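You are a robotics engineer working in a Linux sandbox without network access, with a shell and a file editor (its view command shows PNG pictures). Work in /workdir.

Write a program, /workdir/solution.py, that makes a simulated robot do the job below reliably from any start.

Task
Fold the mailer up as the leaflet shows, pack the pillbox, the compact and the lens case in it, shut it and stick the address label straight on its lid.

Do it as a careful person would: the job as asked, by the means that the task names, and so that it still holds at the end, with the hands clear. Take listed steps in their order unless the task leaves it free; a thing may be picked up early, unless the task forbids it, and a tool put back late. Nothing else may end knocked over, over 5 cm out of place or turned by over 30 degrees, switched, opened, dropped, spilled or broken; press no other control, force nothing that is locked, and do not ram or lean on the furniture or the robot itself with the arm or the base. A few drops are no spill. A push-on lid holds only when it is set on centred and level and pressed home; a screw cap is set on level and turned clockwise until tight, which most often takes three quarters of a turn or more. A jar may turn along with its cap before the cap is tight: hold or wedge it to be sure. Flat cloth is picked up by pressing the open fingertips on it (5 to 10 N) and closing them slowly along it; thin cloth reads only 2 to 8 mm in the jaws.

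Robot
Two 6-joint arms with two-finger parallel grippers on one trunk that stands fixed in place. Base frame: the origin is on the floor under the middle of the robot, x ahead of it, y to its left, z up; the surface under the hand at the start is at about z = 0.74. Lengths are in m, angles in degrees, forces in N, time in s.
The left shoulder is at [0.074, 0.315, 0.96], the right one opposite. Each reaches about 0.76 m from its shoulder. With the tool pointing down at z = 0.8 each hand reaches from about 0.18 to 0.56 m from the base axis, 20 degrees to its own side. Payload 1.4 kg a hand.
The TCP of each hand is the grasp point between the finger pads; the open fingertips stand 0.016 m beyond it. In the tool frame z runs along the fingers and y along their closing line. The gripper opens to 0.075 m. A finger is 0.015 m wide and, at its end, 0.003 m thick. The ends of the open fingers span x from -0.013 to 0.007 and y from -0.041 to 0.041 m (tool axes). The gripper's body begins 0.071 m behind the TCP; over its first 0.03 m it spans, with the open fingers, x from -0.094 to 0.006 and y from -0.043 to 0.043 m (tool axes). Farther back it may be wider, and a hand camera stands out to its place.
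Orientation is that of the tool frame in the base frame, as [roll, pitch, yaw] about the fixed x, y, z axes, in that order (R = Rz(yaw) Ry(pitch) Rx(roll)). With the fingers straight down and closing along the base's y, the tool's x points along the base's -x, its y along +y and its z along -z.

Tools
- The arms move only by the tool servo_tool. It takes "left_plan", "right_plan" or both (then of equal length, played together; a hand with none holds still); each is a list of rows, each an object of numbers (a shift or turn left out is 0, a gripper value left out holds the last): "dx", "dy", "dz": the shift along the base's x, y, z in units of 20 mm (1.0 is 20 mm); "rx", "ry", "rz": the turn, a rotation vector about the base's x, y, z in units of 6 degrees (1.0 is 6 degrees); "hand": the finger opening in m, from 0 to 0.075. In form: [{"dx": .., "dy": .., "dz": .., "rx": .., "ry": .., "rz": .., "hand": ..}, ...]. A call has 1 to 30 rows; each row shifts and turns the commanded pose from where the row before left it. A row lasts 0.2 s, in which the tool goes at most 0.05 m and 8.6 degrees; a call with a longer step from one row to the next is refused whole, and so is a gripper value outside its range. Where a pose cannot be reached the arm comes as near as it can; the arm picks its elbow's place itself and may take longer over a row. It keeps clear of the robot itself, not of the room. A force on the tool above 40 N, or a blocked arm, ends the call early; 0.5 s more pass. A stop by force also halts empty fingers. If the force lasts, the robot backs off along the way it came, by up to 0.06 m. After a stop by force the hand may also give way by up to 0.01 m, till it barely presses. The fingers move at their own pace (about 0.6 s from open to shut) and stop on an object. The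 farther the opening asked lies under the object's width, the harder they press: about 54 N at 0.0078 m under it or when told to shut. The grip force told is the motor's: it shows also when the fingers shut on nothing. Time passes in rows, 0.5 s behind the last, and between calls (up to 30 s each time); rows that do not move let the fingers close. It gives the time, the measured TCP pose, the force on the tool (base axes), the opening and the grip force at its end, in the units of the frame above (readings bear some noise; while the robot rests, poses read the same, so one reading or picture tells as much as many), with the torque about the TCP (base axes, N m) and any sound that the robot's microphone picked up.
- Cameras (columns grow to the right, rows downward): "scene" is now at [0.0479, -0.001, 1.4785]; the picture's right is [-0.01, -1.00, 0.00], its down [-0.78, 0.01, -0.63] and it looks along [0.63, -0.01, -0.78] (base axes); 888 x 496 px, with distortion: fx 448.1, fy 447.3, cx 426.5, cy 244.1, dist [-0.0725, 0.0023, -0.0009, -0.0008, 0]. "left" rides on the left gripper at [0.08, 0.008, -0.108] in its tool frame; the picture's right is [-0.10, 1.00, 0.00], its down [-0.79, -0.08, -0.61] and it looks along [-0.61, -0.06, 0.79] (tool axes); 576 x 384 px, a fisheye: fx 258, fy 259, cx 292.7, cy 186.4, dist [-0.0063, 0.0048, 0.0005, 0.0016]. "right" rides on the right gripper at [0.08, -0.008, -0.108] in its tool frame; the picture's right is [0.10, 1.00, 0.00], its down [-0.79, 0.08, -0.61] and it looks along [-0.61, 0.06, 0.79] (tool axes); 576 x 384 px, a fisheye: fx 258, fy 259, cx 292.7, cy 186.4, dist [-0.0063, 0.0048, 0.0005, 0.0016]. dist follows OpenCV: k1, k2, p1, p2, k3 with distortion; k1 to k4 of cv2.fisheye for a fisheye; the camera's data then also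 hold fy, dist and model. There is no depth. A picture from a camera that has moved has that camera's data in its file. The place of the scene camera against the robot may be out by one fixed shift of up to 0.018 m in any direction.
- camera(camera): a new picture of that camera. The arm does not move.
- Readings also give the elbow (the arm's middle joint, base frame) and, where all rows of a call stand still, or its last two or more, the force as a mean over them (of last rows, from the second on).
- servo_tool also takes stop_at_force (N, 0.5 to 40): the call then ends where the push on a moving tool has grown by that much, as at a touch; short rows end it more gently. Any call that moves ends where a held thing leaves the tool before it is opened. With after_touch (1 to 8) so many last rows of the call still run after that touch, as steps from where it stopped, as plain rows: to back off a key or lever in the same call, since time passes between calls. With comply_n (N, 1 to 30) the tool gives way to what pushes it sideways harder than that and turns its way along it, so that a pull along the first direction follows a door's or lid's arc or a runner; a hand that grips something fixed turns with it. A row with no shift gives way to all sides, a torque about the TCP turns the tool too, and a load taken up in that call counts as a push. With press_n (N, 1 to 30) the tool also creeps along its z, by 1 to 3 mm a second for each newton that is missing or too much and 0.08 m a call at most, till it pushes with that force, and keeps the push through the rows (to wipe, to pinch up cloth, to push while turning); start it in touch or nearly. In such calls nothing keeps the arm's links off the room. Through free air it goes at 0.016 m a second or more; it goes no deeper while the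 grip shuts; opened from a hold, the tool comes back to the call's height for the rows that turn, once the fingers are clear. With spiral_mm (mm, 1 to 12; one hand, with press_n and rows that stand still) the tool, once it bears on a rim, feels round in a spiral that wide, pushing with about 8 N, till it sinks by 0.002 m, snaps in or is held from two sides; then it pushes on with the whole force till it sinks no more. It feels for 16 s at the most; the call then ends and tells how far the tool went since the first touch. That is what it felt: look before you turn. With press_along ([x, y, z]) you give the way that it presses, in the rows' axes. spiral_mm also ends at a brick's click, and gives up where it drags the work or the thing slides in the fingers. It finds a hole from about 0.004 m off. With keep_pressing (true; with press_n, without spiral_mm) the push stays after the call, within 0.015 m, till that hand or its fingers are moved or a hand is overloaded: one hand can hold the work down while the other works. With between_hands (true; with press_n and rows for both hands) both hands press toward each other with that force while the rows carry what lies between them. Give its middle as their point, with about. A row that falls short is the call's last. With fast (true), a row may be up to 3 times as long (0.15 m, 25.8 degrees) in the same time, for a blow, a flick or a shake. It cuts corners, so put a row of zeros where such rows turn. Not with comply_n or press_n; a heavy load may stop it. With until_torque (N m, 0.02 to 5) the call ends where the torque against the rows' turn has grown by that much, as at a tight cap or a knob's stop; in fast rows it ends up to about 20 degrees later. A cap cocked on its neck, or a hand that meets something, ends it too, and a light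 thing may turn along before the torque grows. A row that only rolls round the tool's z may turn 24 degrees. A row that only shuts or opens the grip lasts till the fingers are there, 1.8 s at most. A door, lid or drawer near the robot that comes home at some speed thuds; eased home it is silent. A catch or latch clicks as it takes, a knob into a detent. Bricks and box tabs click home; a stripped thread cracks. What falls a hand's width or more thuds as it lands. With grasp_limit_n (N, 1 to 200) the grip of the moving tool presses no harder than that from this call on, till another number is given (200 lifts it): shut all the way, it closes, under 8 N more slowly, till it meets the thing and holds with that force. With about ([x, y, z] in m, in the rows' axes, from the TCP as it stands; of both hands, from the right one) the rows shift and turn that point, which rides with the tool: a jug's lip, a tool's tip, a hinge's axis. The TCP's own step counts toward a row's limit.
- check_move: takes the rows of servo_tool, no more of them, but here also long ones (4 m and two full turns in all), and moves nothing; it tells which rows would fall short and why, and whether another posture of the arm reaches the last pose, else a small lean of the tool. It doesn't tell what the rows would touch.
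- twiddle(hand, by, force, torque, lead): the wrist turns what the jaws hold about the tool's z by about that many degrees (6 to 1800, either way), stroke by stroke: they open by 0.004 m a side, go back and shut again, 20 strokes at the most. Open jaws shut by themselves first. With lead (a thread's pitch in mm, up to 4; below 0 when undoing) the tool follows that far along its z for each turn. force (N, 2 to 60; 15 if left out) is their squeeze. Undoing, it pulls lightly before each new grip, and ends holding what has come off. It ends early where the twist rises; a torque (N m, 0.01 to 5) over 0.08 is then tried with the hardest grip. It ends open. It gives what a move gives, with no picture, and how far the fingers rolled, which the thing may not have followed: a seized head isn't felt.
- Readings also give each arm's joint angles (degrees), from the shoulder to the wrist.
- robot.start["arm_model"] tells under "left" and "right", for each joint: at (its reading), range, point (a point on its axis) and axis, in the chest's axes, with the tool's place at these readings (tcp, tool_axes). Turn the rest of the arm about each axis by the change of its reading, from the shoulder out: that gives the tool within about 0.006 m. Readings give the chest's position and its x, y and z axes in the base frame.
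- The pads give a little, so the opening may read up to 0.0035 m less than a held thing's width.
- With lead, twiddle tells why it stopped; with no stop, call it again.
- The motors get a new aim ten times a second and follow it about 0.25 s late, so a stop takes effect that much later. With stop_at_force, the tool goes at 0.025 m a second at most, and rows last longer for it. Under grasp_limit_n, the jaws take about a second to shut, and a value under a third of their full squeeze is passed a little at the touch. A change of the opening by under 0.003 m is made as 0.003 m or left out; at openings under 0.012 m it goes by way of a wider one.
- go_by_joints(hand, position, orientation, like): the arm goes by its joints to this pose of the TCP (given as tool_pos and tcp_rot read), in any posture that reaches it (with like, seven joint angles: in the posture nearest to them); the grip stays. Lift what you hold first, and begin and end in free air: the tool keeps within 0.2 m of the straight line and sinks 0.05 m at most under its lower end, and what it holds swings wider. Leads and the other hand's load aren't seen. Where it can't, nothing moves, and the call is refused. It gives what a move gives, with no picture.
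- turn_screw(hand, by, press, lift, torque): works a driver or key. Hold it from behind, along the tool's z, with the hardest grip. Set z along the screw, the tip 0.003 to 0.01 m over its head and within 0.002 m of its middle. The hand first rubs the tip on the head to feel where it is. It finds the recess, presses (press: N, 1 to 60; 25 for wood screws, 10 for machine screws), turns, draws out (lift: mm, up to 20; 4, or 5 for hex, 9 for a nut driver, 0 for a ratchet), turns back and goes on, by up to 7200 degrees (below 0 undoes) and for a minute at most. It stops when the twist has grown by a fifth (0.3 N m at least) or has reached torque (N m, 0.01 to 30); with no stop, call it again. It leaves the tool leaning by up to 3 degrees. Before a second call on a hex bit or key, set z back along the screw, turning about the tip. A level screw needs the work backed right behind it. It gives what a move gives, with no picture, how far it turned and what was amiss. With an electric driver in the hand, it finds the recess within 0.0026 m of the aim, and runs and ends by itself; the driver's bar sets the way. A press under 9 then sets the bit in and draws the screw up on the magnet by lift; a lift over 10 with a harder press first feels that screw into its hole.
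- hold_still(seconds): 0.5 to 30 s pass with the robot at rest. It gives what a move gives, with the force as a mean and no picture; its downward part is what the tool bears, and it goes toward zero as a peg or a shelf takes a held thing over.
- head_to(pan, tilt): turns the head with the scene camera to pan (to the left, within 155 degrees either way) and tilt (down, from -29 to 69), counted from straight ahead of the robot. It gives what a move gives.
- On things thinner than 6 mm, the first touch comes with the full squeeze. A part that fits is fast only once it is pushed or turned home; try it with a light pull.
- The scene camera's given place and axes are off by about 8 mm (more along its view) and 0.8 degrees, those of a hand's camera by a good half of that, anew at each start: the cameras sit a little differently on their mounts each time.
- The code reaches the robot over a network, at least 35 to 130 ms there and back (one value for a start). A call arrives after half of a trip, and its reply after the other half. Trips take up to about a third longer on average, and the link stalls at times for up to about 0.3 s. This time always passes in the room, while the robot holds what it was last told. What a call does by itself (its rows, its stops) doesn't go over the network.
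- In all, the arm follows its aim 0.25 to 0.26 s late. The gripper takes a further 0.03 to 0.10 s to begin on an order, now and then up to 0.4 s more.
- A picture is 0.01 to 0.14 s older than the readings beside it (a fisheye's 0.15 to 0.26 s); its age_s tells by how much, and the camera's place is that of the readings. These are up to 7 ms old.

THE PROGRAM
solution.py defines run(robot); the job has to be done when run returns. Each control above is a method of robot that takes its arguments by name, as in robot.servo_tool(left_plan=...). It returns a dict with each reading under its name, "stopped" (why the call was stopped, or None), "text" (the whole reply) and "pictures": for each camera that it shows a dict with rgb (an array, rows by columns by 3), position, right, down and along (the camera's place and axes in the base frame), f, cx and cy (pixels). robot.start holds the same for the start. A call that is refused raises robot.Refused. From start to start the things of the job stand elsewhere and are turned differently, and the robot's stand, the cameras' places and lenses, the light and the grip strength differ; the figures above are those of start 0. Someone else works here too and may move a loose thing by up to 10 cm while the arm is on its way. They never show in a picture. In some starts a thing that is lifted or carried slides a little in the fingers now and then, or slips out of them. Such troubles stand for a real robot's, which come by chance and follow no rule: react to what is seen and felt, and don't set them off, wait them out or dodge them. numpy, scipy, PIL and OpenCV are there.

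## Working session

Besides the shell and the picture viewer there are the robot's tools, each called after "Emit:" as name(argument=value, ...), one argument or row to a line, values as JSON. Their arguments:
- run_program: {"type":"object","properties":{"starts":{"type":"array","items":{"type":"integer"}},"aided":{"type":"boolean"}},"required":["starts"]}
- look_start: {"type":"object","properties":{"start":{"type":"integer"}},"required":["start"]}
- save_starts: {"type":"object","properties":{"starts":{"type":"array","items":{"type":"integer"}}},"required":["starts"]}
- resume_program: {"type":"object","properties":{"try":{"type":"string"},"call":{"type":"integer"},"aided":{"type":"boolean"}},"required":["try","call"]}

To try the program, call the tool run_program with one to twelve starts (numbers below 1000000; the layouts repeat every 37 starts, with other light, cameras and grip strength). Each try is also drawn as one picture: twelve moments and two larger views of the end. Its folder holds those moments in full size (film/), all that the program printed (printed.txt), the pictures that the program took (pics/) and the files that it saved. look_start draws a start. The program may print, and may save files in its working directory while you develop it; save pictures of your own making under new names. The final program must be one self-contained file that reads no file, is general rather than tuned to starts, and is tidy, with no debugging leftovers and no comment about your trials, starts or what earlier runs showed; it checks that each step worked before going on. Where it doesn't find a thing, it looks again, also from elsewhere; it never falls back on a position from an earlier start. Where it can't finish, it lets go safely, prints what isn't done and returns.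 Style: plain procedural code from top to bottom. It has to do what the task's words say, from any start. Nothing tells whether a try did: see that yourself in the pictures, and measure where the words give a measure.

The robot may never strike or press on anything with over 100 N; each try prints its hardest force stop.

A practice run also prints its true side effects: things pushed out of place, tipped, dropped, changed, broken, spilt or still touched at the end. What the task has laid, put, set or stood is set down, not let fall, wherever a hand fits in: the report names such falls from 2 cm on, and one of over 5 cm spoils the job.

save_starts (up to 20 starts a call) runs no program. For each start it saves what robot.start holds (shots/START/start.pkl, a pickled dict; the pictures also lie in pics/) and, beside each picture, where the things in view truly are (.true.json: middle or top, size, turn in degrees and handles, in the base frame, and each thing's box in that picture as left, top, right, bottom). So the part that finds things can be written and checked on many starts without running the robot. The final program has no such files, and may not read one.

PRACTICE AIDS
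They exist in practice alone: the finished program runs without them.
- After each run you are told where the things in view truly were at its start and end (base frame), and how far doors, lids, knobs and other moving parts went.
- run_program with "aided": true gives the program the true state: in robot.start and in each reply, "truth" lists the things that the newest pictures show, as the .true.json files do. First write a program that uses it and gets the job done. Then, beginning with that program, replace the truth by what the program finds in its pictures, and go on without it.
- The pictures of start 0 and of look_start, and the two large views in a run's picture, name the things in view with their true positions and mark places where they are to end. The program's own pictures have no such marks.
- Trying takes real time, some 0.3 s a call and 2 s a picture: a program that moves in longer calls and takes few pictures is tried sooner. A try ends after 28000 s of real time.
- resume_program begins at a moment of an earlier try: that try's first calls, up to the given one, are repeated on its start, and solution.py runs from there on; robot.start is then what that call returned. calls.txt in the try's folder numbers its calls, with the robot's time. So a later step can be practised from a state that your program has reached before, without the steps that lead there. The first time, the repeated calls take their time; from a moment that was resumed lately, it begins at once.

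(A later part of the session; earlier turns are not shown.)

```bash
cd /workdir; cat src/motion.py
```

```text
# The joints are springs behind dry friction: how stiff they are, and how far they trail their aim
# when they go down and when they go up.
STIFF = np.array([80.0, 80.0, 80.0, 10.0, 10.0, 10.0])
TRAIL = np.radians([[-0.38, -2.1, -1.1, -1.35, -0.95, -0.72], [0.38, 1.5, 0.75, 1.1, 0.9, 0.72]])
PLAY = np.radians([0.25, 0.05, 0.0, 0.1, 0.2, 0.08])
MOST_BIAS = np.radians([1.2, 1.5, 1.2, 5, 5, 3])
TIP = 0.016
WIDE = 0.075
NO_PUSH = np.zeros(6)

S = {}


class Failed(Exception):
    """A step could not be done."""


def begin(robot):
    S.clear()
    S.update(robot=robot, reply=robot.start, heard=0, astray=set())
    if robot.start['t'] > 1: return  #dev
    for hand in SIDE:
        T = read_pose(robot.start, hand)
        mount = inv(T) @ cam_pose(robot.start['pictures'][hand])
        S[hand] = dict(aim=T, want=ik(hand, T)[0], way=np.zeros(6), push=NO_PUSH, trail=TRAIL.copy(),
                       grip=min(robot.start[hand + '_gripper_width'], WIDE), offset=np.zeros(6), play=PLAY.copy(), bias=np.zeros(6),
                       mount=mount, eye=mount)


def jacobian(hand, q):
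    L = links(hand, q)
    axes = [T[:3, a] for T, a in zip(L, (2, 1, 1, 1, 0, 2))]
    return np.array([np.r_[np.cross(a, L[-1][:3, 3] - T[:3, 3]), a] for a, T in zip(axes, L)]).T


def motor_angles(hand):
    return ik(hand, read_pose(S['reply'], hand))[0]


def joints(hand):
    """The true joint angles, as far as they are known."""
    H = S[hand]
    return motor_angles(hand) + H['offset'] - H['play'] * H['way']


def to_tip(T):
    return T @ frame(None, (0, 0, TIP))


def tip_ik(hand, T):
    return ik(hand, T @ frame(None, (0, 0, -TIP)))


def where(hand):
    """Pose of the point between the fingertips."""
    return to_tip(fk(hand, joints(hand)))


def angles_for(hand, T):
    """Joint angles for a fingertip pose; where that is only just within reach or not quite, the hand leans a little."""
    def leant(turn):
        return frame(rotmat(turn) @ T[:3, :3], T[:3, 3])

    for _ in range(30):
        q, margin = tip_ik(hand, T)
        if margin > 0.04:
            return q
        T = leant(0.008 * unit([tip_ik(hand, leant(axis))[1] - margin + 1e-9 for axis in 0.002 * np.eye(3)]))
    if margin < -0.02:
        note('REACH', hand, np.degrees(q), T[:3, 3] * 1000)  #dev
        raise Failed('a place is out of the %s hand\'s reach' % hand)
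    return q


def wanted(hand):
    return to_tip(fk(hand, S[hand]['want']))


def wrench(push):
    """A force, or a force and a torque, as six numbers."""
    return np.r_[push, 0, 0, 0][:6]


def send(rows, again=True, **options):
    """rows: hand -> list of (joint angles, opening, push). The aim leads by the friction and the push."""
    aims = {}
    for hand, path in rows.items():
        H = S[hand]
        aims[hand] = [(H['aim'], H['grip'])]
        for q, grip, push in path:
            H['way'] = np.clip(H['way'] + (q - H['want']) / np.radians(0.06), -1, 1)
            lead = H['trail'].mean(0) + H['way'] * (np.diff(H['trail'], axis=0)[0] / 2 + H['play'])
            lead = lead + jacobian(hand, q).T @ push / STIFF + H['bias'] - H['offset']
            H['aim'] = fk(hand, np.clip(q + lead, Q_LOW + 0.005, Q_HIGH - 0.005))
            H['want'], H['grip'], H['push'] = q, grip, push
            aims[hand].append((H['aim'], grip))
    done, now = 0, {hand: a.pop(0)[0] for hand, a in aims.items()}
    while done < len(path):
        plans, owner = {hand + '_plan': [] for hand in rows}, []
        for k in range(done, len(path)):
            steps = {hand: row_between(now[hand], a[k][0]) for hand, a in aims.items()}
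            size = np.array([list(row.values()) for row in steps.values()])
            parts = int(max(np.linalg.norm(size[:, :3], axis=1).max() / 2.4, np.linalg.norm(size[:, 3:], axis=1).max() / 1.38)) + 1
            if owner and len(owner) + parts > 30:
                break
            owner += [k] * parts
            for hand, row in steps.items():
                opening = float(np.clip(aims[hand][k][1], 0, WIDE))
                plans[hand + '_plan'] += [dict({n: v / parts for n, v in row.items()}, hand=opening)] * parts
                now[hand] = aims[hand][k][0]
        reply = S['reply'] = S['robot'].servo_tool(**plans, **options)
        said(reply)  #dev
        S['heard'] += 'click' in reply['text']
        if 'out of reach' in reply['text']:
            S['astray'] |= set(rows)
            if 'would meet' in reply['text'] or any(float(m) > 0.002 for m in re.findall(r'short by ([\d.]+) m', reply['text'])):
                for hand in rows:
                    S[hand]['aim'] = read_pose(reply, hand)
                raise Failed('an arm could not get where it had to')
        done = owner[-1] + 1
        if reply['stopped']:
            # A stop sets the aims of both hands back to where they are.
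            for hand in SIDE:
                S[hand]['aim'] = now[hand] = read_pose(reply, hand)
            row = re.search(r'row (\d+)', reply['stopped'])
            go_on = 'held thing' in reply['stopped'] and row
            if not go_on:
                for hand in rows:
                    S[hand].update(way=np.zeros(6), push=NO_PUSH, bias=np.zeros(6))
                    S[hand]['want'] = joints(hand)
            for hand in SIDE:
                if hand not in rows and again:
                    send({hand: [(S[hand]['want'], S[hand]['grip'], S[hand]['push'])] * 2}, again=False)
            if not go_on:
                return False
            done = owner[int(row.group(1)) - 1]
    for hand in rows:
        S[hand]['aim'] = now[hand]
    return True


def move(speed=0.12, rest=1, options=None, **paths):
    """Lead the fingertips through their paths together. A path is a pose or a list of poses, each alone or
    as (pose, opening, push), where None keeps what was; paths of several poses keep step with each other."""
    count = max(len(p) if isinstance(p, list) else 1 for p in paths.values())
    keys = {}
    for hand, path in paths.items():
        H = S[hand]
        keys[hand] = [(wanted(hand), H['grip'], H['push'])]
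        for key in path if isinstance(path, list) else [path]:
            key = (key + (None,) * 2)[:3] if isinstance(key, tuple) else (key, None, None)
            keys[hand].append(tuple(old if new is None else new for old, new in zip(keys[hand][-1], key)))
        keys[hand] += [keys[hand][-1]] * (count + 1 - len(keys[hand]))
    rows = {hand: [] for hand in paths}
    for k in range(count):
        n = 1
        for key in keys.values():
            A, B = key[k][0], key[k + 1][0]
            way = max(np.linalg.norm(B[:3, 3] - A[:3, 3]), 0.2 * np.linalg.norm(rotvec(B[:3, :3] @ A[:3, :3].T)))
            n = max(n, math.ceil(way / (0.2 * speed) - 0.01))
        for hand, key in keys.items():
            (A, g0, f0), (B, g1, f1) = key[k], key[k + 1]
            for i in range(1, n + 1):
                s = i / n
                rows[hand].append((angles_for(hand, blend(A, B, s)), g0 + (g1 - g0) * s, wrench(f0) * (1 - s) + wrench(f1) * s))
    for path in rows.values():
        path += [path[-1]] * rest
    return send(rows, **(options or {}))


def settle(*hands, within=0.001, tries=4):
    """In free air: learn the friction from what is missing, and close the gap."""
    for _ in range(tries):
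        rows = {}
        for hand in hands:
            H = S[hand]
            gap = H['want'] - joints(hand)
            miss = jacobian(hand, H['want']) @ gap
            if np.linalg.norm(miss[:3]) < within and np.linalg.norm(miss[3:]) < 10 * within:
                continue
            for j in np.nonzero(np.abs(gap) > np.radians(0.05))[0]:
                if abs(H['way'][j]) > 0.9:
                    k = int(H['way'][j] > 0)
                    H['trail'][k, j] = np.clip(H['trail'][k, j] + 0.75 * gap[j], TRAIL[k, j] - 0.017, TRAIL[k, j] + 0.017)
                if gap[j] * H['way'][j] > 0 or abs(gap[j]) > np.radians(0.15):
                    H['way'][j] = np.sign(gap[j])
            rows[hand] = [(H['want'], H['grip'], H['push'])] * 2
        if not rows:
            return
        send(rows)


def make_up(hand, gain=0.7):
    """Under load: add what the joints fell short by to their lead. Gives how far the fingertips are off."""
    H = S[hand]
    gap = H['want'] - joints(hand)
    H['bias'] = np.clip(H['bias'] + gain * gap, -MOST_BIAS, MOST_BIAS)
    return np.linalg.norm(where(hand)[:3, 3] - wanted(hand)[:3, 3])


def unload(hand):
    S[hand].update(bias=np.zeros(6), push=NO_PUSH)


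def stay(hand, rows=3, grip=None, **options):
    """Keep the hand where it is for some rows, with another opening if one is given."""
    H = S[hand]
    send({hand: [(H['want'], H['grip'] if grip is None else grip, H['push'])] * rows}, **options)


def relax(hand, grip):
    """Take all load off the hand where it has got to, then open it."""
    unload(hand)
    S[hand].update(way=np.zeros(6))
    S[hand].update(want=joints(hand))
    stay(hand)
    stay(hand, 3, grip, grasp_limit_n=200)


def wait(seconds):
    S['reply'] = S['robot'].hold_still(seconds=seconds)


def width(hand):
    return S['reply'][hand + '_gripper_width']


def squeeze(hand):
    """Shut the jaws hard, and wait until they press."""
    for _ in range(5):
        if S['reply'][hand + '_grip_force'] < 25 or S[hand]['grip'] > 0:
            stay(hand, 3, 0.0, grasp_limit_n=200)


def clamp(hand, what):
    """Shut the jaws, and see that they hold a layer of card."""
    squeeze(hand)
    note('clamped', what, width(hand), S['reply'][hand + '_grip_force'])  #dev
    if not 0.0008 < width(hand) < 0.006:
        raise Failed(what + ' was missed')


def reach_margin(hand, poses):
    return min(tip_ik(hand, T)[1] for T in poses)


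def passable(hand, poses):
    """Whether the arm can go through the poses without meeting the robot."""
    H = S[hand]
    aims = [H['aim']] + [fk(hand, tip_ik(hand, T)[0] + H['trail'].mean(0) - H['offset']) for T in poses]
    text = S['robot'].check_move(**{hand + '_plan': [row_between(A, B) for A, B in zip(aims, aims[1:])]})['text']
    note('CHECK', text[:400].replace('\n', ' / '))  #dev
    return 'short by' not in text


def aim_at(hand, T):
    """In free air: go to a pose by the joints, whatever the arm was told before."""
    H, q = S[hand], tip_ik(hand, T)[0]
    aim = fk(hand, q + H['trail'].mean(0) - H['offset'])
    S['reply'] = S['robot'].go_by_joints(hand=hand, position=aim[:3, 3].tolist(),
                                         orientation=Rot.from_matrix(aim[:3, :3]).as_euler('xyz', degrees=True).tolist())
    H.update(aim=aim, want=q, way=np.zeros(6))
    S['astray'].discard(hand)


def park(*hands):
    """Bring the hands out of the scene camera's view of the table."""
    for hand in hands:
        unload(hand)
    move(0.2, **{hand: pose((0.3, 0.4 * SIDE[hand], 1.03), 180, 25) for hand in hands})
    for hand in S['astray'] & set(hands):
        aim_at(hand, wanted(hand))


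def picture(camera):
    pic = S['robot'].camera(camera=camera)['pictures'][camera]
    keep(camera, pic)  #dev
    return pic


def eye_of(hand):
    return fk(hand, joints(hand)) @ S[hand]['eye']
```

```bash
cd /workdir; cat src/erect.py
```

```text
OTHER = {'left': 'right', 'right': 'left'}
WALL = 0.063
# A flap that is pried off the table: its crease (x across it, toward the floor), which way round the hand stands
# to it, and the hand's pitch.
FRONT = planar(-0.0565, 0.04), -1, 38
INNER = planar(0, 0.158, -90), 1, 27
ON_FLAT_TUCK = pose((0.243, 0.055, 0.002), 110, 40)


def in_base(hand, key, B):
    """A key is a pose or (pose, opening, push) in the axes B, as the left hand would play it."""
    T, grip, push = (key + (None,) * 2)[:3] if isinstance(key, tuple) else (key, None, None)
    if push is not None:
        s = SIDE[hand]
        push = ((wrench(push) * (1, s, 1, s, 1, s)).reshape(2, 3) @ B[:3, :3].T).ravel()
    return None if T is None else B @ mirror(hand, T), grip, push


def play(hand, keys, speed=0.06, rest=1, **options):
    """Lead the hand through keys in the mailer's axes."""
    move(speed, rest, options, **{hand: [in_base(hand, key, S['box']) for key in keys]})


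def strain(hand, keys, speed=0.06, gain=0.7):
    """Play keys under load, a call each, making up for what the hand falls short by."""
    for key in keys:
        play(hand, [key], speed)
        make_up(hand, gain)


def approach(hand, keys):
    play(hand, keys, 0.15)
    settle(hand)


def local(hand):
    return mirror(hand, inv(S['box']) @ where(hand))


def panel(name, **angles):
    """Frame of a panel, of the left one where there are two, at these angles."""
    def full(part):
        return part if part in PANELS else 'left ' + part.replace('_', ' ')
    return panel_frames({full(part): a for part, a in angles.items()})[full(name)]


def hold(hand, T, force=18, high=0.08):
    """Press the shut fingertips on the card."""
    approach(hand, [(up(T, high), 0.0), up(T, 0.016)])
    play(hand, [T, (None, None, (0, 0, -force))], 0.03)


def lift_off(hand, high=0.09):
    unload(hand)
    move(**{hand: [up(wanted(hand), 0.01), up(wanted(hand), high)]})


def jaws(flap, x, z, roll=0, y=0):
    """The hand across a flap's crease, with the point y of its closing line at x and z."""
    crease, way, pitch = flap
    return crease @ pose((x, 0, z), -90 * way, pitch, way * roll, (0.005, -way * y, 0))


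def pry(hand, flap, strokes):
    """One fingertip holds the card down at the crease, while the other presses on the flap's edge and rolls it up."""
    crease, way, _ = flap
    inward, x = crease[:3, 0], 0.0075
    for stroke in range(strokes):
        play(hand, [jaws(flap, x, 0.01, 2, WIDE / 2)], 0.12)
        settle(hand, tries=3)
        play(hand, [jaws(flap, x, 0.002, 2, WIDE / 2)], 0.02)
        play(hand, [(None, None, 1.5 * inward + (0, 0, -10)), (None, None, 3 * inward + (0, 0, -22))], rest=2)
        stay(hand, 1, 0.042, grasp_limit_n=13)
        gap = width(hand)
        x = apply(inv(crease) @ local(hand), (0.005, -way * gap / 2, 0))[0]
        note('squeezed', gap, '%.1f' % (x * 1000))  #dev
        play(hand, [(jaws(flap, x, 0.002, roll, gap / 2), None, inward + (0, 0, -22)) for roll in (-5, -15, -28, -36, -43)], rest=6)
        play(hand, [(jaws(flap, x, 0.002, -43, WIDE / 2), WIDE, (0, 0, -10))], 0.12, grasp_limit_n=200)
        x = 0.004
        play(hand, [(jaws(flap, x, 0.008, -38, WIDE / 2), None, NO_PUSH), jaws(flap, x, 0.011, -20, WIDE / 2)], 0.12)
    play(hand, [jaws(flap, x, 0.1, -5, WIDE / 2)], 0.15)


def pry_up(hand, flap, name, enough):
    """Pry at a flat flap until it stays up by enough degrees to be gripped."""
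    for _ in range(5):
        if S['angles'].get(name, 0) >= enough:
            return
        play(hand, [(jaws(flap, 0.0075, 0.1, 2, WIDE / 2), WIDE), jaws(flap, 0.0075, 0.04, 2, WIDE / 2)], 0.15)
        if flap is FRONT and has_moved():
            lift_off(hand)
            raise Failed('the mailer was moved')
        pry(hand, flap, 2 if S['angles'].get(name, 0) < 12 else 1)
        park(hand)
        look({name: 28}, {name: (-3, 60)})
    if S['angles'][name] < enough - 6:
        raise Failed('a flap would not come up')


def take(hand, flap, angle, slack=0.0, push=NO_PUSH):
    """Shut the jaws on a slanting flap, raising it upright as they shut. Where it holds them apart, lean back with it."""
    deep = min(0.026, WALL * math.sin(math.radians(angle)) - 0.002)
    keys = []
    for a in np.radians(np.linspace(min(angle, 80), 90, 7)):
        gap = min(deep / math.tan(a) + CARD / math.sin(a) + slack, WIDE - 0.004) * (a < 1.57)
        keys.append((jaws(flap, -WALL * math.cos(a) - 0.0015, WALL * math.sin(a) - deep, 0, -gap / 2), gap, push))
    T, gap, _ = keys[0]
    T, gap = moved(T, *flap[0][:3, 0] * -0.003), min(gap + 0.012, WIDE)
    approach(hand, [(up(T, 0.08), gap), up(T, 0.004)])
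    play(hand, keys, 0.05, 3)
    note('shut to', width(hand), S['reply'][hand + '_grip_force'])  #dev
    if width(hand) > 0.0026:
        play(hand, [(jaws(flap, (deep - WALL) * 0.28 - 0.0015, (WALL - deep) * 0.96, 16), None, np.divide(push, 2))], rest=3)
    clamp(hand, 'a flap')


def room(points):
    """How far the points are from the board, and from the feeder."""
    return outside(points, S['board'], 0.13, 0.25), outside(points, S['label'] @ planar(0.025, 0), 0.145, 0.12)


def work_place():
    """The y at which the mailer and the hands have most room between the board and the feeder."""
    def merit(y):
        fingers = room(np.array([(0.42 + x, y + side, 0) for x in (-0.02, 0.02) for side in (-0.235, 0.235)]))[0]
        hands = room(np.array([(0.42 + x, y + side, 0) for x in np.arange(-0.1, 0.11, 0.02) for side in (-0.26, 0.26)]))[1]
        return min(*room(RIM + (0.42, y, 0)), fingers, hands, 0.03) - 0.2 * abs(y)
    return max(np.arange(-0.07, 0.071, 0.005), key=merit)


def turning_place(hand, grasp, y):
    """The place near y at which both hands reach to turn the floor over."""
    def merit(place):
        B = up(planar(*place), FLOOR)
        reach = min(reach_margin(hand, [B @ mirror(hand, lift_key(grasp, a, 97 - a)[0]) for a in (120, 143)]),
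                    reach_margin(OTHER[hand], [B @ mirror(OTHER[hand], up(ON_FLAT_TUCK, 0.03))]))
        return min(*room(apply(B, RIM)), 0.02) + min(reach - 0.1, 0) - 0.05 * math.hypot(place[0] - 0.365, place[1] - y)
    return max(itertools.product((0.365, 0.35, 0.335), np.arange(-0.07, 0.071, 0.01)), key=merit)


def on_blank(hand, B):
    """The fingertips on the hand's side of the flat blank, with the hand leaning toward its arm."""
    p = apply(B, (0.03, 0.17 * SIDE[hand], 0.002))
    x, y = (0.17, 0.3 * SIDE[hand]) - p[:2]
    return pose(p, math.degrees(math.atan2(y, x)), np.clip(125 * (math.hypot(x, y) - 0.21), 5, 40))


def drag_path(x, y):
    """The first stretch of a way that takes the blank to a place, square to the robot, clear of other things and within reach."""
    start, end = np.array([*S['box'][:2, 3], yaw_of(S['box'])]), np.array([x, y, 0])
    farthest = max(apply(S['box'], RIM)[:, 0].max(), 0.71)

    def path(shares):
        via = start + (end - start) * shares
        return [up(planar(*p), FLOOR) for p in [*np.linspace(start, via, 6)[1:], *np.linspace(via, end, 6)[1:]]]

    def merit(shares):
        points = np.concatenate([apply(B, RIM[::3]) for B in path(shares)])
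        reach = min(reach_margin(hand, [on_blank(hand, B) for B in path(shares)]) for hand in SIDE)
        return min(*room(points), farthest + 0.015 - points[:, 0].max(), 0.015, reach - 0.05) - 0.002 * np.ptp(shares)
    way, sides = path(max(itertools.product((0.5, 0, 1), repeat=3), key=merit)), ((0, 0.17, 0), (0, -0.17, 0))
    return way[:1] + [B for B in way[1:] if np.abs(apply(B, sides) - apply(S['box'], sides)).max() < 0.11]


def lies_at(x, y, within, square=5):
    return math.hypot(*S['box'][:2, 3] - (x, y)) < within and abs(yaw_of(S['box'])) < square


def drag(path, force=6):
    """Drag the blank through poses with the fingertips of both hands. They lead against the table's friction:
    by a push, but by a distance where they go away from the shoulder, since a push would lift them there."""
    poses = {hand: [on_blank(hand, B) for B in [S['box']] + path] for hand in SIDE}
    move(0.15, **{hand: [(up(P[0], 0.1), 0.0), up(P[0], 0.016)] for hand, P in poses.items()})
    settle(*SIDE, tries=2)
    keys = {hand: [P[0], (None, None, (0, 0, -force))] for hand, P in poses.items()}
    move(0.03, **keys)
    tell('pressed', 'left', 'scene')  #dev
    for hand, P in poses.items():
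        keys[hand] = []
        for A, B in zip(P, P[1:]):
            step, out = (B - A)[:3, 3], unit(np.r_[B[:2, 3] - (0.074, 0.315 * SIDE[hand]), 0])
            way = step / max(np.linalg.norm(step), 0.002)
            away = out * max(way @ out, 0)
            keys[hand].append((moved(B, *0.03 * away), None, force * (0.45 * (way - away) - (0, 0, 1))))
    move(0.06, **keys)
    tell('dragged', 'right', 'scene')  #dev
    move(0.08, **{hand: [(P[-1], None, (0, 0, -force / 2)), (up(P[-1], 0.01), None, NO_PUSH), up(P[-1], 0.1)] for hand, P in poses.items()})
    park(*SIDE)
    S['box'] = path[-1]
    look(wide=True)


def lay_square():
    """Bring the blank roughly square before the robot."""
    S['place'] = 0.42, work_place()
    note('work place', '%.3f' % S['place'][1])  #dev
    goal = 0.41, S['place'][1]
    for _ in range(6):
        if lies_at(*goal, 0.022, 9):
            return
        drag(drag_path(*goal))
    if not lies_at(*goal, 0.05, 20):
        raise Failed('the blank does not lie square')


def front_hand():
    """The hand that best reaches the front wall where the blank lies."""
    def merit(hand):
        return reach_margin(hand, [S['box'] @ mirror(hand, jaws(FRONT, 0.005, z, roll, WIDE / 2)) for z, roll in ((0.1, 2), (0, 2), (0, -43))])
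    note('front hand', ['%.2f' % merit(hand) for hand in SIDE])  #dev
    return max(SIDE, key=merit)


def grasp_on_front(hand):
    """The hand's pose on the front wall, as it would be on the flat blank."""
    T = local(hand)
    angle = math.degrees(math.atan2(T[0, 1], T[2, 1]))
    look({'front': angle})
    x, y, _ = (inv(panel('front', front=angle)) @ local(hand))[:3, 3]
    note('grasp %.1f %.1f at %.1f' % (x * 1000, y * 1000, angle), width(hand))  #dev
    if width(hand) < 0.0008 or not -0.112 < x < -0.07 or abs(y) > 0.075:
        raise Failed('the front wall has slipped from the fingers')
    return pose((x, y, 0), 90, FRONT[2], -90)


def lift_key(grasp, floor, front, lift=0, twist=0, along=0):
    """The front wall in the hand, at an angle to the floor, which is itself tilted up about the back crease."""
    tilt = planar(0.0565, 0) @ frame(ry(math.radians(floor))) @ planar(-0.0565, 0)
    T = tilt @ panel('front', front=front) @ grasp
    force = tilt[:3, :3] @ (along, 0, lift)
    return T, None, np.r_[force, np.cross(apply(tilt, (-0.0565, 0.02, 0)) - apply(T, (0, 0, -TIP)), force) + (0, twist, 0)]


def slide(hand, grasp, x, y):
    """Slide the mailer along the table by its front wall. Gives the grasp as it is then."""
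    unload(hand)
    play(hand, [lift_key(grasp, 0, 78)], rest=0)
    S['box'] = up(planar(x, y), FLOOR)
    play(hand, [lift_key(grasp, 0, 78)], 0.08)
    settle(hand, tries=2)
    return grasp_on_front(hand)


def fold_back():
    """Crease the back wall: one hand holds the lid down, the other turns the floor up and over by the front wall."""
    hand = front_hand()
    other, y = OTHER[hand], S['place'][1]
    pry_up(hand, FRONT, 'front', 30)
    take(hand, FRONT, S['angles']['front'], push=(0, 0, -2.5, 0, 0.2, 0))
    grasp = grasp_on_front(hand)
    note('turning place', np.multiply(turning_place(hand, grasp, y), 1000))  #dev
    grasp = slide(hand, grasp, *turning_place(hand, grasp, y))

    def keys(*rows):
        return [lift_key(grasp, *row) for row in rows]

    if S['angles'].get('back', 0) < 25:
        hold(other, pose((0.092, 0.05, 0.002), 80, 42))
        play(hand, keys((5, 72, 1), (20, 58, 2, -0.1), (40, 42, 2.7, -0.15), (60, 28, 3, -0.17), (74, 20, 3.2, -0.17)), 0.07, 4)
        play(hand, keys((55, 35, 1.5, -0.1), (36, 50, 0, 0, 2)), 0.08)
        lift_off(other, 0.02)
    else:
        play(hand, keys((20, 62), (S['angles']['back'], 50, 0, 0, 2)), 0.08)
        play(other, [(pose((0.2, 0.25, 0.06), 110, 40), 0.0)], 0.15)
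    hold(other, ON_FLAT_TUCK, 15, 0.02)
    strain(hand, keys((55, 40, 2, -0.08, 4), (76, 22, 3.2, -0.15, 5), (100, -6, 4, -0.2, 5), (120, -26, 4.2, -0.22, 4),
                      *[(143, -46, 4.5, -0.22, 4)] * 3))
    wait(4)
    unload(hand)
    play(hand, keys((120, -26, 2, -0.15, 3), (100, -6, 1, -0.1, 2), (80, 18, 0, -0.05, 1)), 0.08)
    lift_off(other, 0.02)
    play(other, [pose((0.2, 0.25, 0.04), 110, 40), pose((0.0, 0.32, 0.15), 140, 10)], 0.15)
    park(other)
    play(hand, keys((50, 45), (25, 62), (0, 78)), 0.08)
    look({'back': 65, 'front': 78}, {'back': (20, 95)})
    grasp = slide(hand, grasp_on_front(hand), *S['place'])
    strain(hand, keys((0, 100, -2.5, 0.22), (0, 122, -2.5, 0.22)))
    unload(hand)
    play(hand, keys((0, 100), (0, 80)) + [(None, 0.04)], rest=3)
    lift_off(hand)
    park(hand)
    look({'front': 68}, {'back': (20, 95), 'front': (35, 100)})
    if S['angles']['back'] < 48:
        raise Failed('the back wall does not stay up')


def put_back():
    """Where the mailer has strayed from the work place, slide it back by its front wall."""
    if lies_at(*S['place'], 0.018):
        return
    note('put back', (S['box'][:2, 3] - S['place']) * 1000, yaw_of(S['box']))  #dev
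    hand = 'left' if S['box'][1, 3] > 0 else 'right'
    T = lift_key(pose((-0.1, 0.04, 0), 90, FRONT[2], -90), 0, min(S['angles']['front'], 88))[0]
    approach(hand, [(moved(T, -0.02, 0, 0.09), 0.03), up(T, 0.035)])
    play(hand, [T])
    clamp(hand, 'the front wall')
    S['box'] = up(planar(*S['place']), FLOOR)
    play(hand, [T], 0.08)
    settle(hand, tries=2)
    stay(hand, 3, 0.03)
    play(hand, [up(T, 0.035), moved(T, -0.02, 0, 0.09)], 0.12)
    park(hand)
    look()


def fold_front(hand='right'):
    """Press the front wall over onto the floor, so that it springs back to upright."""
    def key(angle, force):
        a = math.radians(min(180 - angle, max(22, 165 - angle)))
        return (pose(apply(panel('front', front=angle), (-0.0985, 0.04, -0.002)), 90, 36, 0, (0.005, -0.015, 0)), 0.03,
                (force * math.sin(a), 0, -force * math.cos(a)))

    hold(OTHER[hand], pose((0.028, 0.055, 0.002), 90, 32), 20)
    edge = -0.0565 - WALL * max(math.cos(math.radians(S['angles']['front'])), 0.05)
    T = pose((edge - 0.009, 0.04, 0.04), 90, 36, 0, (0.005, -0.015, 0))
    approach(hand, [(up(T, 0.07), 0.03), T])
    play(hand, [key(90, 1), key(110, 3), key(130, 5), key(142, 8)], 0.05)
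    for row in ((150, 13), (158, 17), (164, 19)):
        play(hand, [key(*row)], 0.03, 6)
    wait(3)
    play(hand, [key(angle, 0) for angle in (150, 120, 95, 80)], 0.12)
    lift_off(hand, 0.06)
    lift_off(OTHER[hand])
    park('left', 'right')
    ears = [hand + ' front ear' for hand in SIDE]
    look({'front': 93, **dict.fromkeys(ears, -42)}, {'front': (72, 115), 'back': (40, 95), **dict.fromkeys(ears, (-65, 15))})
    if S['angles']['front'] < 82:
        raise Failed('the front wall does not stay up')


def ear_keys(which, wall):
    """The way to an ear, the push that bends it far in, and the way back."""
    def at(ear, along, heading, pitch, roll, force=0.0, out=0.034):
        F = panel(which + '_ear', **{which: wall, which + '_ear': ear})
        p = apply(F, ((0.0565 + along) * (1 if which == 'back' else -1), 0.085 + out, -0.006))
        return pose(p, -heading, pitch, roll, (0.002, 0, 0)), 0.0, F[:3, 2] * force

    if which == 'front':
        to = [(pose((-0.118, 0.116, 0.1), -125, 0, 16), 0.0), pose((-0.118, 0.116, 0.014), -115, 0, 16)]
        push = ((0, 0.014, 115, 0, 26, 0.5), (45, 0.013, 140, 0, 25, 1), (90, 0.014, 170, 8, 26, 1.4),
                (120, 0.015, 185, 6, 24, 1.6), (140, 0.014, 185, 2, 20, 1.7), (162, 0.013, 185, 0, 15, 1.8))
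        back = ((135, 0.016, 185, 4, 20), (110, 0.018, 180, 8, 20), (72, 0.03, 175, 12, 20))
    else:
        to = [(pose((0.1, 0.18, 0.11), 180, 15, 45), 0.0), pose((0.105, 0.145, 0.06), 180, 7, 45), pose((0.09, 0.128, 0.012), 180, 2, 45)]
        push = ((0, 0.016, 180, 0, 45, 0.5, 0.041), (25, 0.014, 180, 5, 42, 1, 0.04), (55, 0.012, 180, 18, 35, 1.1, 0.038),
                (90, 0.012, 180, 30, 22, 1.2), (120, 0.012, 180, 38, 20, 1.3), (140, 0.012, 180, 40, 20, 1.5),
                (162, 0.012, 180, 42, 15, 1.7))
        back = ((135, 0.012, 180, 40, 20), (110, 0.012, 180, 38, 20), (72, 0.025, 180, 30, 25))
    return to, [at(*row) for row in push], [at(*row) for row in back]


def fold_ears(hand):
    """Bend both ears of one side in, while the other hand holds the floor down."""
    ears = {which: '%s %s ear' % (hand, which) for which in ('back', 'front')}
    put_back()
    hold(OTHER[hand], pose((0.005, 0.035, 0.002), 180, 15, 15), 18, 0.11)
    for which, name in ears.items():
        if S['angles'].get(name, 0) < 70:
            DEV['show'] = [name, which, hand + ' outer']  #dev
            to, push, back = ear_keys(which, min(90, S['angles'][which]))
            approach(hand, to)
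            for key in push:
                strain(hand, [key], gain=0.6)
                tell('ear', hand, 'scene')  #dev
            stay(hand, 8)
            unload(hand)
            play(hand, back + [up(back[-1][0], 0.1)], 0.12)
    DEV['show'] = None  #dev
    lift_off(OTHER[hand], 0.11)
    park('left', 'right')
    look(dict.fromkeys(ears.values(), 88), {**dict.fromkeys(ears.values(), (-50, 120)), 'back': (40, 95), 'front': (72, 110)})
    if min(S['angles'][name] for name in ears.values()) < 70:
        raise Failed('an ear does not stay in')


def span(P, Q, heading, pitch):
    """The pose and the opening that put the fingertips at P (the tool's -y) and Q."""
    y, x = unit(Q - P), pose((0, 0, 0), heading)[:3, 0]
    x = unit(x - y * (x @ y))
    R = np.c_[x, y, np.cross(x, y)] @ ry(-math.radians(pitch))
    return frame(R, (P + Q) / 2 - R @ (0.005, 0, 0)), np.linalg.norm(Q - P)


def on_ear(wall, grip=0.0, force=0, ear=90):
    return pose(apply(panel('back_ear', back=wall, back_ear=ear), (0.0825, 0.119, 0)), 180, wall - 55), grip, (0, 0, -force)


def on_side(z, grip=None, force=0, twist=0, inward=0, x=0.041):
    """The jaws astride the double side wall; the gripper's body bears on the strip along its top, and a twist
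    about that strip takes the inner wall's foot outward."""
    T, F = pose((x, 0.0845, z), 180, 49), np.array((0, -inward, -force))
    strip = frame(None, (0, 0.0845, WALL))
    T = strip @ frame(rx(0.06 * twist)) @ inv(strip) @ T
    return T, grip, np.r_[F, np.cross(T[:3, :3] @ (0.006, 0, -0.071), F) + (twist, 0, 0)]


def raise_side(hand):
    """Take the inner wall and crease the outer one by it."""
    def key(outer, slant, force):
        F = panel('inner', outer=outer, inner=slant - outer) @ inv(panel('inner', inner=90))
        return F @ jaws(INNER, 0, WALL - 0.026), None, panel('outer', outer=outer)[:3, 2] * force

    if S['angles'].get(hand + ' outer', 0) > 25:
        return
    take(hand, INNER, S['angles'][hand + ' inner'], 0.012)
    play(hand, [key(15, 92, 2.5), key(35, 94, 2.5), key(60, 96, 2), key(87, 98, 2), key(70, 97, 0.5), key(52, 95, 0)], rest=2)
    stay(hand, 3, 0.04)
    lift_off(hand, 0.045)


def roll_side(hand):
    """With a fingertip on each wall, roll the inner one over the ears."""
    def start(outer, top, inner, roll, grip, force, out):
        F = panel('inner', outer=outer, top=top, inner=inner)
        return pose(apply(F, (0.036, 0.158 + out, -0.003)), 180, 47, roll, (0.005, -grip / 2, 0)), grip, F[:3, 2] * force

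    def vee(outer, top, inner, on_inner, on_outer, force=2.5):
        F, G = panel('inner', outer=outer, top=top, inner=inner), panel('outer', outer=outer)
        T, grip = span(apply(F, (0.036, 0.158 + on_inner, -0.0015)), apply(G, (0.036, 0.088 + on_outer, -0.0015)), 180, 47)
        return T, grip, F[:3, 2] * 2.5 + G[:3, 2] * force

    T = pose((0.036, 0.165, 0.085), 180, 47, 38, (0.005, -0.03, 0))
    approach(hand, [(moved(T, -0.02, 0, 0.04), 0.06), T])
    play(hand, [start(66, 2, 50, 42, 0.06, 2, 0.035), start(74, 5, 68, 46, 0.056, 2.7, 0.033),
                vee(88, 9, 78, 0.033, 0.043, 1.5), vee(91, 10, 100, 0.035, 0.038), vee(90, 10, 120, 0.036, 0.036),
                vee(90, 10, 140, 0.036, 0.036), on_side(0.028, 0.017, 2, x=0.033), on_side(0.021, 0.014, 4, x=0.031)], 0.05, 2)
    tell('astride', hand)  #dev
    play(hand, [on_side(0.013, None, 13, x=0.033)], 0.015, 5)
    tell('creased', hand)  #dev


def narrow(hand, asked):
    """Bring the jaws just as close as the double wall is thick, without gripping it. Gives the opening last asked."""
    for _ in range(5):
        stay(hand, 3, 0.015)
        stay(hand, 4, asked)
        note('narrow', '%.4f' % asked, width(hand), S['reply'][hand + '_grip_force'])  #dev
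        if S['reply'][hand + '_grip_force'] > 8 and width(hand) < 0.0104:
            asked += 0.0003
        elif width(hand) > 0.0103:
            asked = max(asked - 0.0003, 0.0092)
        else:
            break
    return asked


def seat_side(hand):
    """Press on the strip until the tabs have clicked into the floor, then press them right home."""
    def press(force, twist, rest):
        play(hand, [on_side(0.013, None, 5, twist), on_side(0.011, None, force, twist, force / 5)], 0.01, rest)
        tell('press %d' % force, hand)  #dev

    clicks, asked = S['heard'], 0.0099
    for _ in range(6):
        play(hand, [on_side(0.014, None, 3), (on_side(0.022)[0], 0.015, NO_PUSH)], 0.02, 2)
        asked = narrow(hand, asked)
        play(hand, [on_side(0.015, None, 3)], 0.02)
        for force, twist in ((14, 0.1), (20, 0.3), (24, 0.1)):
            if S['heard'] == clicks and S['reply'][hand + '_grip_force'] < 15:
                press(force, twist, 6)
        if S['heard'] > clicks:
            break
    play(hand, [on_side(0.013, None, 4)], 0.01, 2)
    stay(hand, 3, 0.022)
    press(23, 0, 8)
    press(26, 0, 8)
    play(hand, [on_side(0.013, None, 4), on_side(0.023, None, 0)], 0.02, 2)
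    stay(hand, 3, 0.045)
    play(hand, [moved(on_side(0.024)[0], -0.02, 0, 0.08)], 0.08)
    tell('left', hand)  #dev


def lock_side(hand, fold):
    """Fold a side wall in, unless it is locked already, and see that it stands by itself."""
    outer, top, inner, *ears = [hand + part for part in (' outer', ' top', ' inner', ' front ear', ' back ear')]
    if S['angles'].get(outer, 0) < 80:
        fold(hand)
        park('left', 'right')
    upright = dict.fromkeys([outer, top, inner, *ears, 'back', 'front'], 90)
    look(upright, {outer: (30, 93), 'back': (55, 93), 'lid': (-15, 10)})
    if S['angles'][outer] < 78:
        S['angles'].update({top: 38, inner: 72})
        raise Failed('the %s side wall has not locked' % hand)
    S['angles'].update(upright, lid=0)


def fold_first_side(hand):
    """The other hand holds the back wall upright by its own ear, and the mailer down with it."""
    other = OTHER[hand]
    put_back()
    key = on_ear(S['angles']['back'] + 2, 0.03, 0, S['angles'][other + ' back ear'])
    approach(other, [(moved(key[0], -0.03, 0, 0.07), 0.03), key])
    clamp(other, 'an ear')
    play(other, [on_ear(75, force=2), on_ear(87, force=6), on_ear(90.5, force=12)], 0.05, 3)
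    look({'back': 90, other + ' back ear': 90})
    raise_side(hand)
    roll_side(hand)
    seat_side(hand)
    play(other, [on_ear(90)], 0.03, 3)
    stay(other, 3, 0.025)
    play(other, [moved(on_ear(90)[0], -0.03, 0, 0.08)], 0.12)


def fold_second_side(hand):
    """The other hand holds the mailer by the side wall that is locked."""
    other, T = OTHER[hand], pose((0.03, 0.0845, 0.028), 180, 42)
    put_back()
    approach(other, [(moved(T, -0.02, 0, 0.09), 0.035), up(T, 0.02)])
    play(other, [T])
    stay(other, 3, 0.0, grasp_limit_n=25)
    if not 0.007 < width(other) < 0.013:
        raise Failed('the side wall was missed')
    play(other, [(None, None, (0, 0, -10))])
    look()
    raise_side(hand)
    roll_side(hand)
    seat_side(hand)
    relax(other, 0.03)
    lift_off(other)
```

```bash
cd /workdir; cat src/pack.py src/look.py src/main.py
```

```text
# For each thing: its length and width, its place in the mailer, and the hand's heading there with its roll on
# the way in and at the floor.
PACKING = {'pillbox': (0.098, 0.032, (0.022, 0.0), 90, -14, -14), 'compact': (0.056, 0.056, (-0.008, 0.03), 180, -6, -6),
           'lens case': (0.062, 0.03, (-0.012, -0.031), 90, -10, -2)}
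PADS = (0.002, 0, 0)


def in_mailer(T):
    return outside(T[:3, 3], S['box'], 0.113, 0.16) < 0


def sticks_out(name, T):
    """How far a packed thing reaches into the room that the wings and the tuck flap need."""
    length, breadth = PACKING[name][:2]
    r = 0.005 if name == 'pillbox' else breadth / 2
    x, y, _ = apply(inv(S['box']) @ T, [(*p, 0) for p in oblong(0, length - 2 * r, breadth - 2 * r)]).T
    return max(np.abs(y).max() + r - 0.073, -x.min() + r - 0.05)


def best_grip(name, T, others):
    """The hand's pose on a thing, the breadth that it takes, its pitch, and whether it can go into the mailer so."""
    length, breadth = PACKING[name][:2]
    base = T[2, 3] - STANDS[name][0]
    turns = {'pillbox': (0, 180), 'lens case': (0, 90, 180, 270), 'compact': range(0, 360, 15)}[name]
    found = []
    for turn, pitch, roll in itertools.product(turns, (26, 20, 32, 38, 42), (0, 4, -4, 8, -8, 13, -13)):
        lengthwise = name == 'lens case' and turn % 180 > 0
        size = length if lengthwise else breadth
        half = min(size + 0.024, WIDE) / 2
        G = pose((*T[:2, 3], base + 0.0045 + 0.7 * half * abs(math.sin(math.radians(roll)))), yaw_of(T) + turn, pitch, roll, PADS)
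        fingers = apply(G, list(itertools.product((-0.012, 0.007), (-half - 0.008, half + 0.008), (0,))))
        free = min([outside(fingers, P, *PACKING[other][:2]) for other, P in others.items()] + [0.01])
        direct = pitch <= 32 and abs(roll) <= 4 and not lengthwise
        cost = abs(pitch - 26) / 12 + abs(roll) / 6 + 2 * (not direct) - 200 * free + abs((yaw_of(T) + turn) % 360 - 170) / 150
        if reach_margin('left', [G, up(G, 0.06)]) > 0.04:
            found.append((cost, G, size, pitch, direct))
    if not found:
        raise Failed('the %s is out of reach' % name)
    return min(found, key=lambda grip: grip[0])[1:]


def holding(size):
    return size - 0.007 < width('left') < size + 0.005


def pick_up(name, T, others):
    """Take a thing with the left hand. Gives the grip's figures."""
    G, size, _, _ = best_grip(name, T, others)
    opening = min(size + 0.024, WIDE)
    over = max((moved(G, -back, 0, 0.13) for back in (0, 0.03, 0.06)), key=lambda P: min(reach_margin('left', [P]), 0.1))
    move(0.18, left=[(over, opening), up(G, 0.05)])
    settle('left', within=0.002, tries=2)
    seen, sure = locate(picture('left'), eye_of('left'), name, T[:2, 3], 0.03, ' close by', yaw_of(T))
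    note('hover', name, '%.2f' % sure, (seen - T)[:3, 3] * 1000, '%.1f' % yaw_of(inv(T) @ seen))  #dev
    if sure < 1 or np.linalg.norm(seen[:2, 3] - T[:2, 3]) > 0.025:
        raise Failed('the %s was moved' % name)
    G, size, pitch, direct = best_grip(name, seen, others)
    move(left=[(up(G, 0.05), min(size + 0.024, WIDE)), up(G, 0.022)])
    settle('left')
    move(0.05, left=G)
    stay('left', 2, 0.0, grasp_limit_n=15)
    note('gripped', name, width('left'), pitch, direct)  #dev
    if not holding(size):
        raise Failed('the %s was missed' % name)
    S['load'] = inv(G) @ up(seen, -STANDS[name][0])
    move(left=up(G, 0.04))
    return size, pitch, direct


def let_go(size):
    """Press what the left hand holds lightly on what is under it, and open."""
    move(0.04, left=(wanted('left'), None, (0, 0, -2)))
    move(rest=2, options=dict(grasp_limit_n=200), left=(None, min(size + 0.006, WIDE), NO_PUSH))
    S['load'] = None


def set_aside():
    """Set what the left hand holds down on the table beside the mailer, lying as it is easiest to take."""
    def grip(turn):
        return S['box'] @ frame(rz(math.radians(turn)), (-0.02, 0.17, TABLE - FLOOR)) @ inv(S['load'])

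    G = min((grip(turn) for turn in (0, 180)), key=lambda G: abs(yaw_of(G) % 360 - 135))
    move(0.1, left=[up(G, 0.045), up(G, 0.02)])
    settle('left')
    move(0.04, left=G)
    let_go(width('left') + 0.01)
    lift_off('left')


def put_in(name, size, pitch):
    length, _, (x, y), heading, roll_in, roll = PACKING[name]
    tilt = math.radians(max(pitch - 28, 0))

    def at(z, roll, x=x, y=y):
        return pose((x, y, 0.0065 + z + length / 2 * tilt), heading, min(pitch, 28), roll, PADS)

    play('left', [pose((-0.03, 0.175, 0.05), 160, pitch, 0, PADS), pose((-0.03, 0.16, 0.088), 150, pitch, 0, PADS), at(0.08, roll_in)], 0.1)
    if holding(size) and has_moved():
        play('left', [at(0.08, roll_in)], 0.1)
    if not holding(size):
        S['load'] = None
        raise Failed('the %s has slipped from the fingers' % name)
    play('left', [at(0.05, roll_in), at(0.02, (roll_in + roll) / 2)], 0.08)
    settle('left')
    peek('held', 'left')  #dev
    play('left', [at(0, roll)], 0.04)
    let_go(size)
    if name == 'pillbox':
        play('left', [at(0.025, roll), (at(0.024, 0, -0.024), 0.0), at(0.002, 0, -0.024), at(0.002, -4, -0.004),
                      (at(0.002, -13, 0.018), None, (1, 0, 0)), (at(0.014, -5, 0.0), None, NO_PUSH), at(0.1, 0, 0.0)])
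    else:
        play('left', [at(0.02, (roll_in + roll) / 2), at(0.05, roll_in), at(0.1, roll_in)], 0.1)
    play('left', [pose((-0.04, 0.17, 0.13), 140, 20)], 0.15)


def pack(name):
    """Put a thing into the mailer. One that can only be taken awkwardly is first set down nearer."""
    for _ in range(4):
        park('left')
        look(free={'lid': (-15, 15)})
        put_back()
        T, sure = find(picture('scene'), S['scene'], name, TABLE + CARD, S['box'][:2, 3], 0.06, ' in the mailer')
        if sure > 1 and in_mailer(T):
            note('packed', name, '%.2f' % sure, (inv(S['box']) @ T)[:2, 3] * 1000, yaw_of(inv(S['box']) @ T), 'out %.1f' % (sticks_out(name, T) * 1000))  #dev
            return
        later = list(PACKING)[list(PACKING).index(name) + 1:]
        spot('left', 'board', name, *later)
        size, pitch, direct = pick_up(name, S[name], {other: S[other] for other in later})
        if direct:
            put_in(name, size, pitch)
        else:
            set_aside()
    raise Failed('the %s is not in the mailer' % name)


FLOOR = TABLE + CARD / 2
SURVEY = (((0.0, 0.03, 0.08), 150, 10, 0), ((-0.03, 0.02, 0.07), 80, 13, -21), ((0.02, 0.0, 0.07), 130, 35, 0),
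          ((-0.06, -0.03, 0.07), 220, 5, 14), ((0.03, 0.07, 0.07), 180, 0, 25), ((-0.07, 0.03, 0.08), 130, -3, -9),
          ((0.0, 0.06, 0.09), 200, 30, 25))


def mirror(hand, T):
    """What is a pose for the left hand, as the same pose for this hand on its own side."""
    m = np.array([1, SIDE[hand], 1, 1])
    return T * m * m[:, None]


def find_blank():
    """A scene picture, and the flat blank's pose in that camera's axes."""
    for tilt in (56, 50, 63):
        S['reply'] = S['robot'].head_to(pan=0, tilt=tilt)
        pic = picture('scene')
        C = cam_pose(pic)
        maps = edge_maps(pic, arms_in(pic, C))
        B = search_card(pic, C, maps, frame(None, (0.44, -0.04, FLOOR)), {}, 0.3, 88)
        X, count = fit_blank(pic, inv(C) @ fit_card(pic, C, maps, B, {}, {})[0], (8, 6, 4, 3, 3))
        note('blank', count, (C @ X)[:3, 3] * 1000, yaw_of(C @ X))  #dev
        if count > 300:
            return pic, X
    raise Failed('the flat mailer is not to be seen')


def survey(hand, B):
    """Pictures of the blank from this hand in several postures."""
    base = np.array([0.06, 0.3 * SIDE[hand], FLOOR])
    middle = base + unit(B[:3, 3] - base) * min(np.linalg.norm(B[:3, 3] - base), 0.49)
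    above = moved(mirror(hand, pose((-0.04, 0.08, 0.15), 150)), *middle)
    move(0.2, **{hand: (above, WIDE)})
    views = []
    for key in SURVEY:
        T = moved(mirror(hand, pose(*key)), *middle)
        if reach_margin(hand, [blend(wanted(hand), T, s) for s in (0.25, 0.5, 0.75, 1)]) > 0.05:
            move(rest=2, **{hand: T})
            settle(hand, within=0.002, tries=1)
            views.append(dict(hand=hand, pic=picture(hand), q=motor_angles(hand), way=S[hand]['way'].copy()))
    move(0.2, **{hand: above})
    park(hand)
    return views


def fit_views(views, B):
    """Find the blank in the hands' pictures and calibrate the arms on them."""
    tips = {}
    for hand in SIDE:
        found = [(v['pic'], t) for v in views if v['hand'] == hand for t in [find_tips(v['pic'])] if t is not None]
        if found:
            tips[hand] = found[0][0], np.median([t for _, t in found], 0)
    starts = [planar(x, y) for x in (0, -0.018, 0.018) for y in (0, -0.018, 0.018)]
    for _ in range(3):
        for v in views:
            H = S[v['hand']]
            X = inv(fk(v['hand'], v['q'] + H['offset'] - H['play'] * v['way']) @ H['eye']) @ B
            v['X'], v['count'] = max((fit_blank(v['pic'], X @ start) for start in starts), key=lambda fit: fit[1])
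        good = [v for v in views if v['count'] > 110]
        B, misfit = calibrate(good, tips, B)
        starts = starts[:1]
        note('calibrated', [int(v['count']) for v in views], '%.2f' % misfit, B[:3, 3] * 1000, yaw_of(B))  #dev
    return B, misfit < 1.6 and all(sum(v['hand'] == hand for v in good) > 3 and hand in tips for hand in SIDE)


def get_bearings():
    """Find the blank, and on it learn where the hands and all cameras truly are."""
    park('left', 'right')
    pic, X = find_blank()
    for _ in range(3):
        before = cam_pose(pic) @ X
        B = up(planar(*before[:2, 3], yaw_of(before)), FLOOR)
        views = survey('left', B) + survey('right', B)
        pic, X = find_blank()
        shift = inv(before) @ cam_pose(pic) @ X
        if np.linalg.norm(shift[:2, 3]) > 0.004 or abs(yaw_of(shift)) > 1:
            continue
        B, good = fit_views(views, B)
        if good:
            S.update(box=B, scene=B @ inv(X), angles={})
            calibrated()  #dev
            return
    raise Failed('the arms could not be calibrated on the blank')


def sight(angles, free, wide=False):
    """The mailer's pose, its angles and how well they fit, from a new scene picture."""
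    pic, C = picture('scene'), S['scene']
    maps = edge_maps(pic, arms_in(pic, C))
    near = fit_card(pic, C, maps, S['box'], angles, free)
    far = fit_card(pic, C, maps, search_card(pic, C, maps, S['box'], angles, *((0.3, 88) if wide else (0.12, 32))), angles, free)
    best = far if far[2] > max(near[2] + 0.06, 0.32) else near
    looked(*best[:2], free, best[2], near[2])  #dev
    return best


def look(guess=None, free=None, wide=False):
    """Update the mailer's pose, and those of its angles that are free within a range."""
    for wide in (wide, True):
        B, angles, fit = sight({**S['angles'], **(guess or {})}, free or {}, wide)
        if fit > 0.22:
            S.update(box=B, angles=angles)
            return
    raise Failed('the mailer is not to be seen')


def has_moved():
    """Whether the mailer is plainly seen to lie elsewhere than it did; the arms may hide much of it."""
    B, _, fit = sight(S['angles'], {})
    off = inv(S['box']) @ B
    if fit > 0.32 and (np.linalg.norm(off[:2, 3]) > 0.006 or abs(yaw_of(off)) > 2.5):
        S['box'] = B
        return True
    return False


def spot(hand, *names):
    """Find things on the hand's side of the table with the scene camera, or else with that hand's camera."""
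    names = list(names)
    for y in (None, 0.38, 0.2):
        if y is not None:
            move(0.18, **{hand: (mirror(hand, pose((0.33, y, 0.93), 180, 38)), WIDE)})
        pic, C = (picture('scene'), S['scene']) if y is None else (picture(hand), eye_of(hand))
        for name in names[:]:
            middle, reach = ((0.46, 0.22), 0.4) if name in PACKING else ((0.46, 0.38 * SIDE[hand]), 0.3)
            T, sure = locate(pic, C, name, middle, reach, '' if y is None else ' close by')
            spotted(name, T, sure)  #dev
            if sure > 1:
                S[name] = T
                names.remove(name)
            elif name == 'board':
                break
        if not names:
            return
    raise Failed('the %s is not to be seen' % names[0])


def find_stands():
    spot('left', 'board')
    spot('right', 'label')
    park('left', 'right')


def back_off(hand):
    """Open the hand and take it up and away; where the robot's body or the other arm is in the way, first aside."""
    for aside in ((0, 0, 0), (0.03, 0, 0.015), (0, 0.03 * SIDE[hand], 0.015)):
        relax(hand, min(width(hand) + 0.02, WIDE))
        T = moved(wanted(hand), *aside)
        rise = np.clip(0.95 - T[2, 3], 0.04, 0.11)
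        ways = [up(T, rise), moved(T, -0.03, 0, rise), T @ frame(None, (0, 0, -rise))]
        with contextlib.suppress(Failed):
            move(0.18, 0, **{hand: T})
            move(0.08, **{hand: max(ways, key=lambda way: min(reach_margin(hand, [blend(T, way, 0.5), way]), 0.02))})
            aim_at(hand, wanted(hand))
            return park(hand)
    raise Failed('the %s hand is stuck' % hand)


def retreat():
    """Let go safely of whatever is held, and bring both hands back, the higher one first."""
    hands = sorted(SIDE, key=lambda hand: -where(hand)[2, 3])
    moves = [set_aside] * (S.get('load') is not None) + [partial(back_off, hand) for hand in hands]
    for _ in range(2):
        for act in moves[:]:
            with contextlib.suppress(Failed, S['robot'].Refused):
                act()
                moves.remove(act)


def attempt(step, free=None, tries=5):
    """Do a step. Where it fails, stand back, look at how the mailer and its free flaps are now, and try again."""
    for left in range(tries, 0, -1):
        try:
            return step()
        except (Failed, S['robot'].Refused) as trouble:
            note('TROUBLE', trouble)  #dev
            peek('trouble')  #dev
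            retreat()
            if left == 1:
                raise
            if free is not None:
                look(free=free)


def job():
    """The steps in their order: what each is, how it is done, and which flaps it may leave anywhere within a range."""
    walls = {'front': (-3, 115), 'back': (-3, 95)}
    steps = [('finding the blank', get_bearings, None), ('finding the board and the feeder', find_stands, {}),
             ('laying the blank square', lay_square, {}), ('raising the back wall', fold_back, walls), ('raising the front wall', fold_front, walls)]
    for hand in ('right', 'left'):
        name = hand + ' inner'
        steps.append(('lifting the %s side' % hand, partial(pry_up, hand, INNER, name, 32), {name: (-3, 75)}))
    for hand in ('left', 'right'):
        ears = {'%s %s ear' % (hand, wall): (-60, 120) for wall in walls}
        steps.append(('folding the %s ears in' % hand, partial(fold_ears, hand), {**walls, **ears}))
    for hand, step in (('right', fold_first_side), ('left', fold_second_side)):
        side = {hand + ' outer': (-3, 93), hand + ' inner': (0, 100)}
        steps.append(('locking the %s side wall' % hand, partial(lock_side, hand, step), {**side, **walls}))
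    steps += [('packing the ' + name, partial(pack, name), {}) for name in PACKING]
    lid = {'lid': (-15, 93), 'tuck': (-20, 100)}
    steps += [('folding the %s wing in' % hand, partial(fold_wing, hand), lid) for hand in SIDE]
    return steps + [('shutting the lid', shut, lid), ('sticking the label on', stick_label, {})]


def run(robot):
    begin(robot)
    steps = job()
    steps = resume(robot, steps)  #dev
    for k, (name, step, free) in enumerate(steps):
        checkpoint(name)  #dev
        try:
            attempt(step, free)
        except (Failed, robot.Refused) as trouble:
            print('Stopped at %s: %s.' % (name, trouble))
            print('Not done: %s.' % ', '.join(name for name, _, _ in steps[k:]))
            finish()  #dev
            return
    finish()  #dev
    print('The mailer is packed, shut and labelled.')
```

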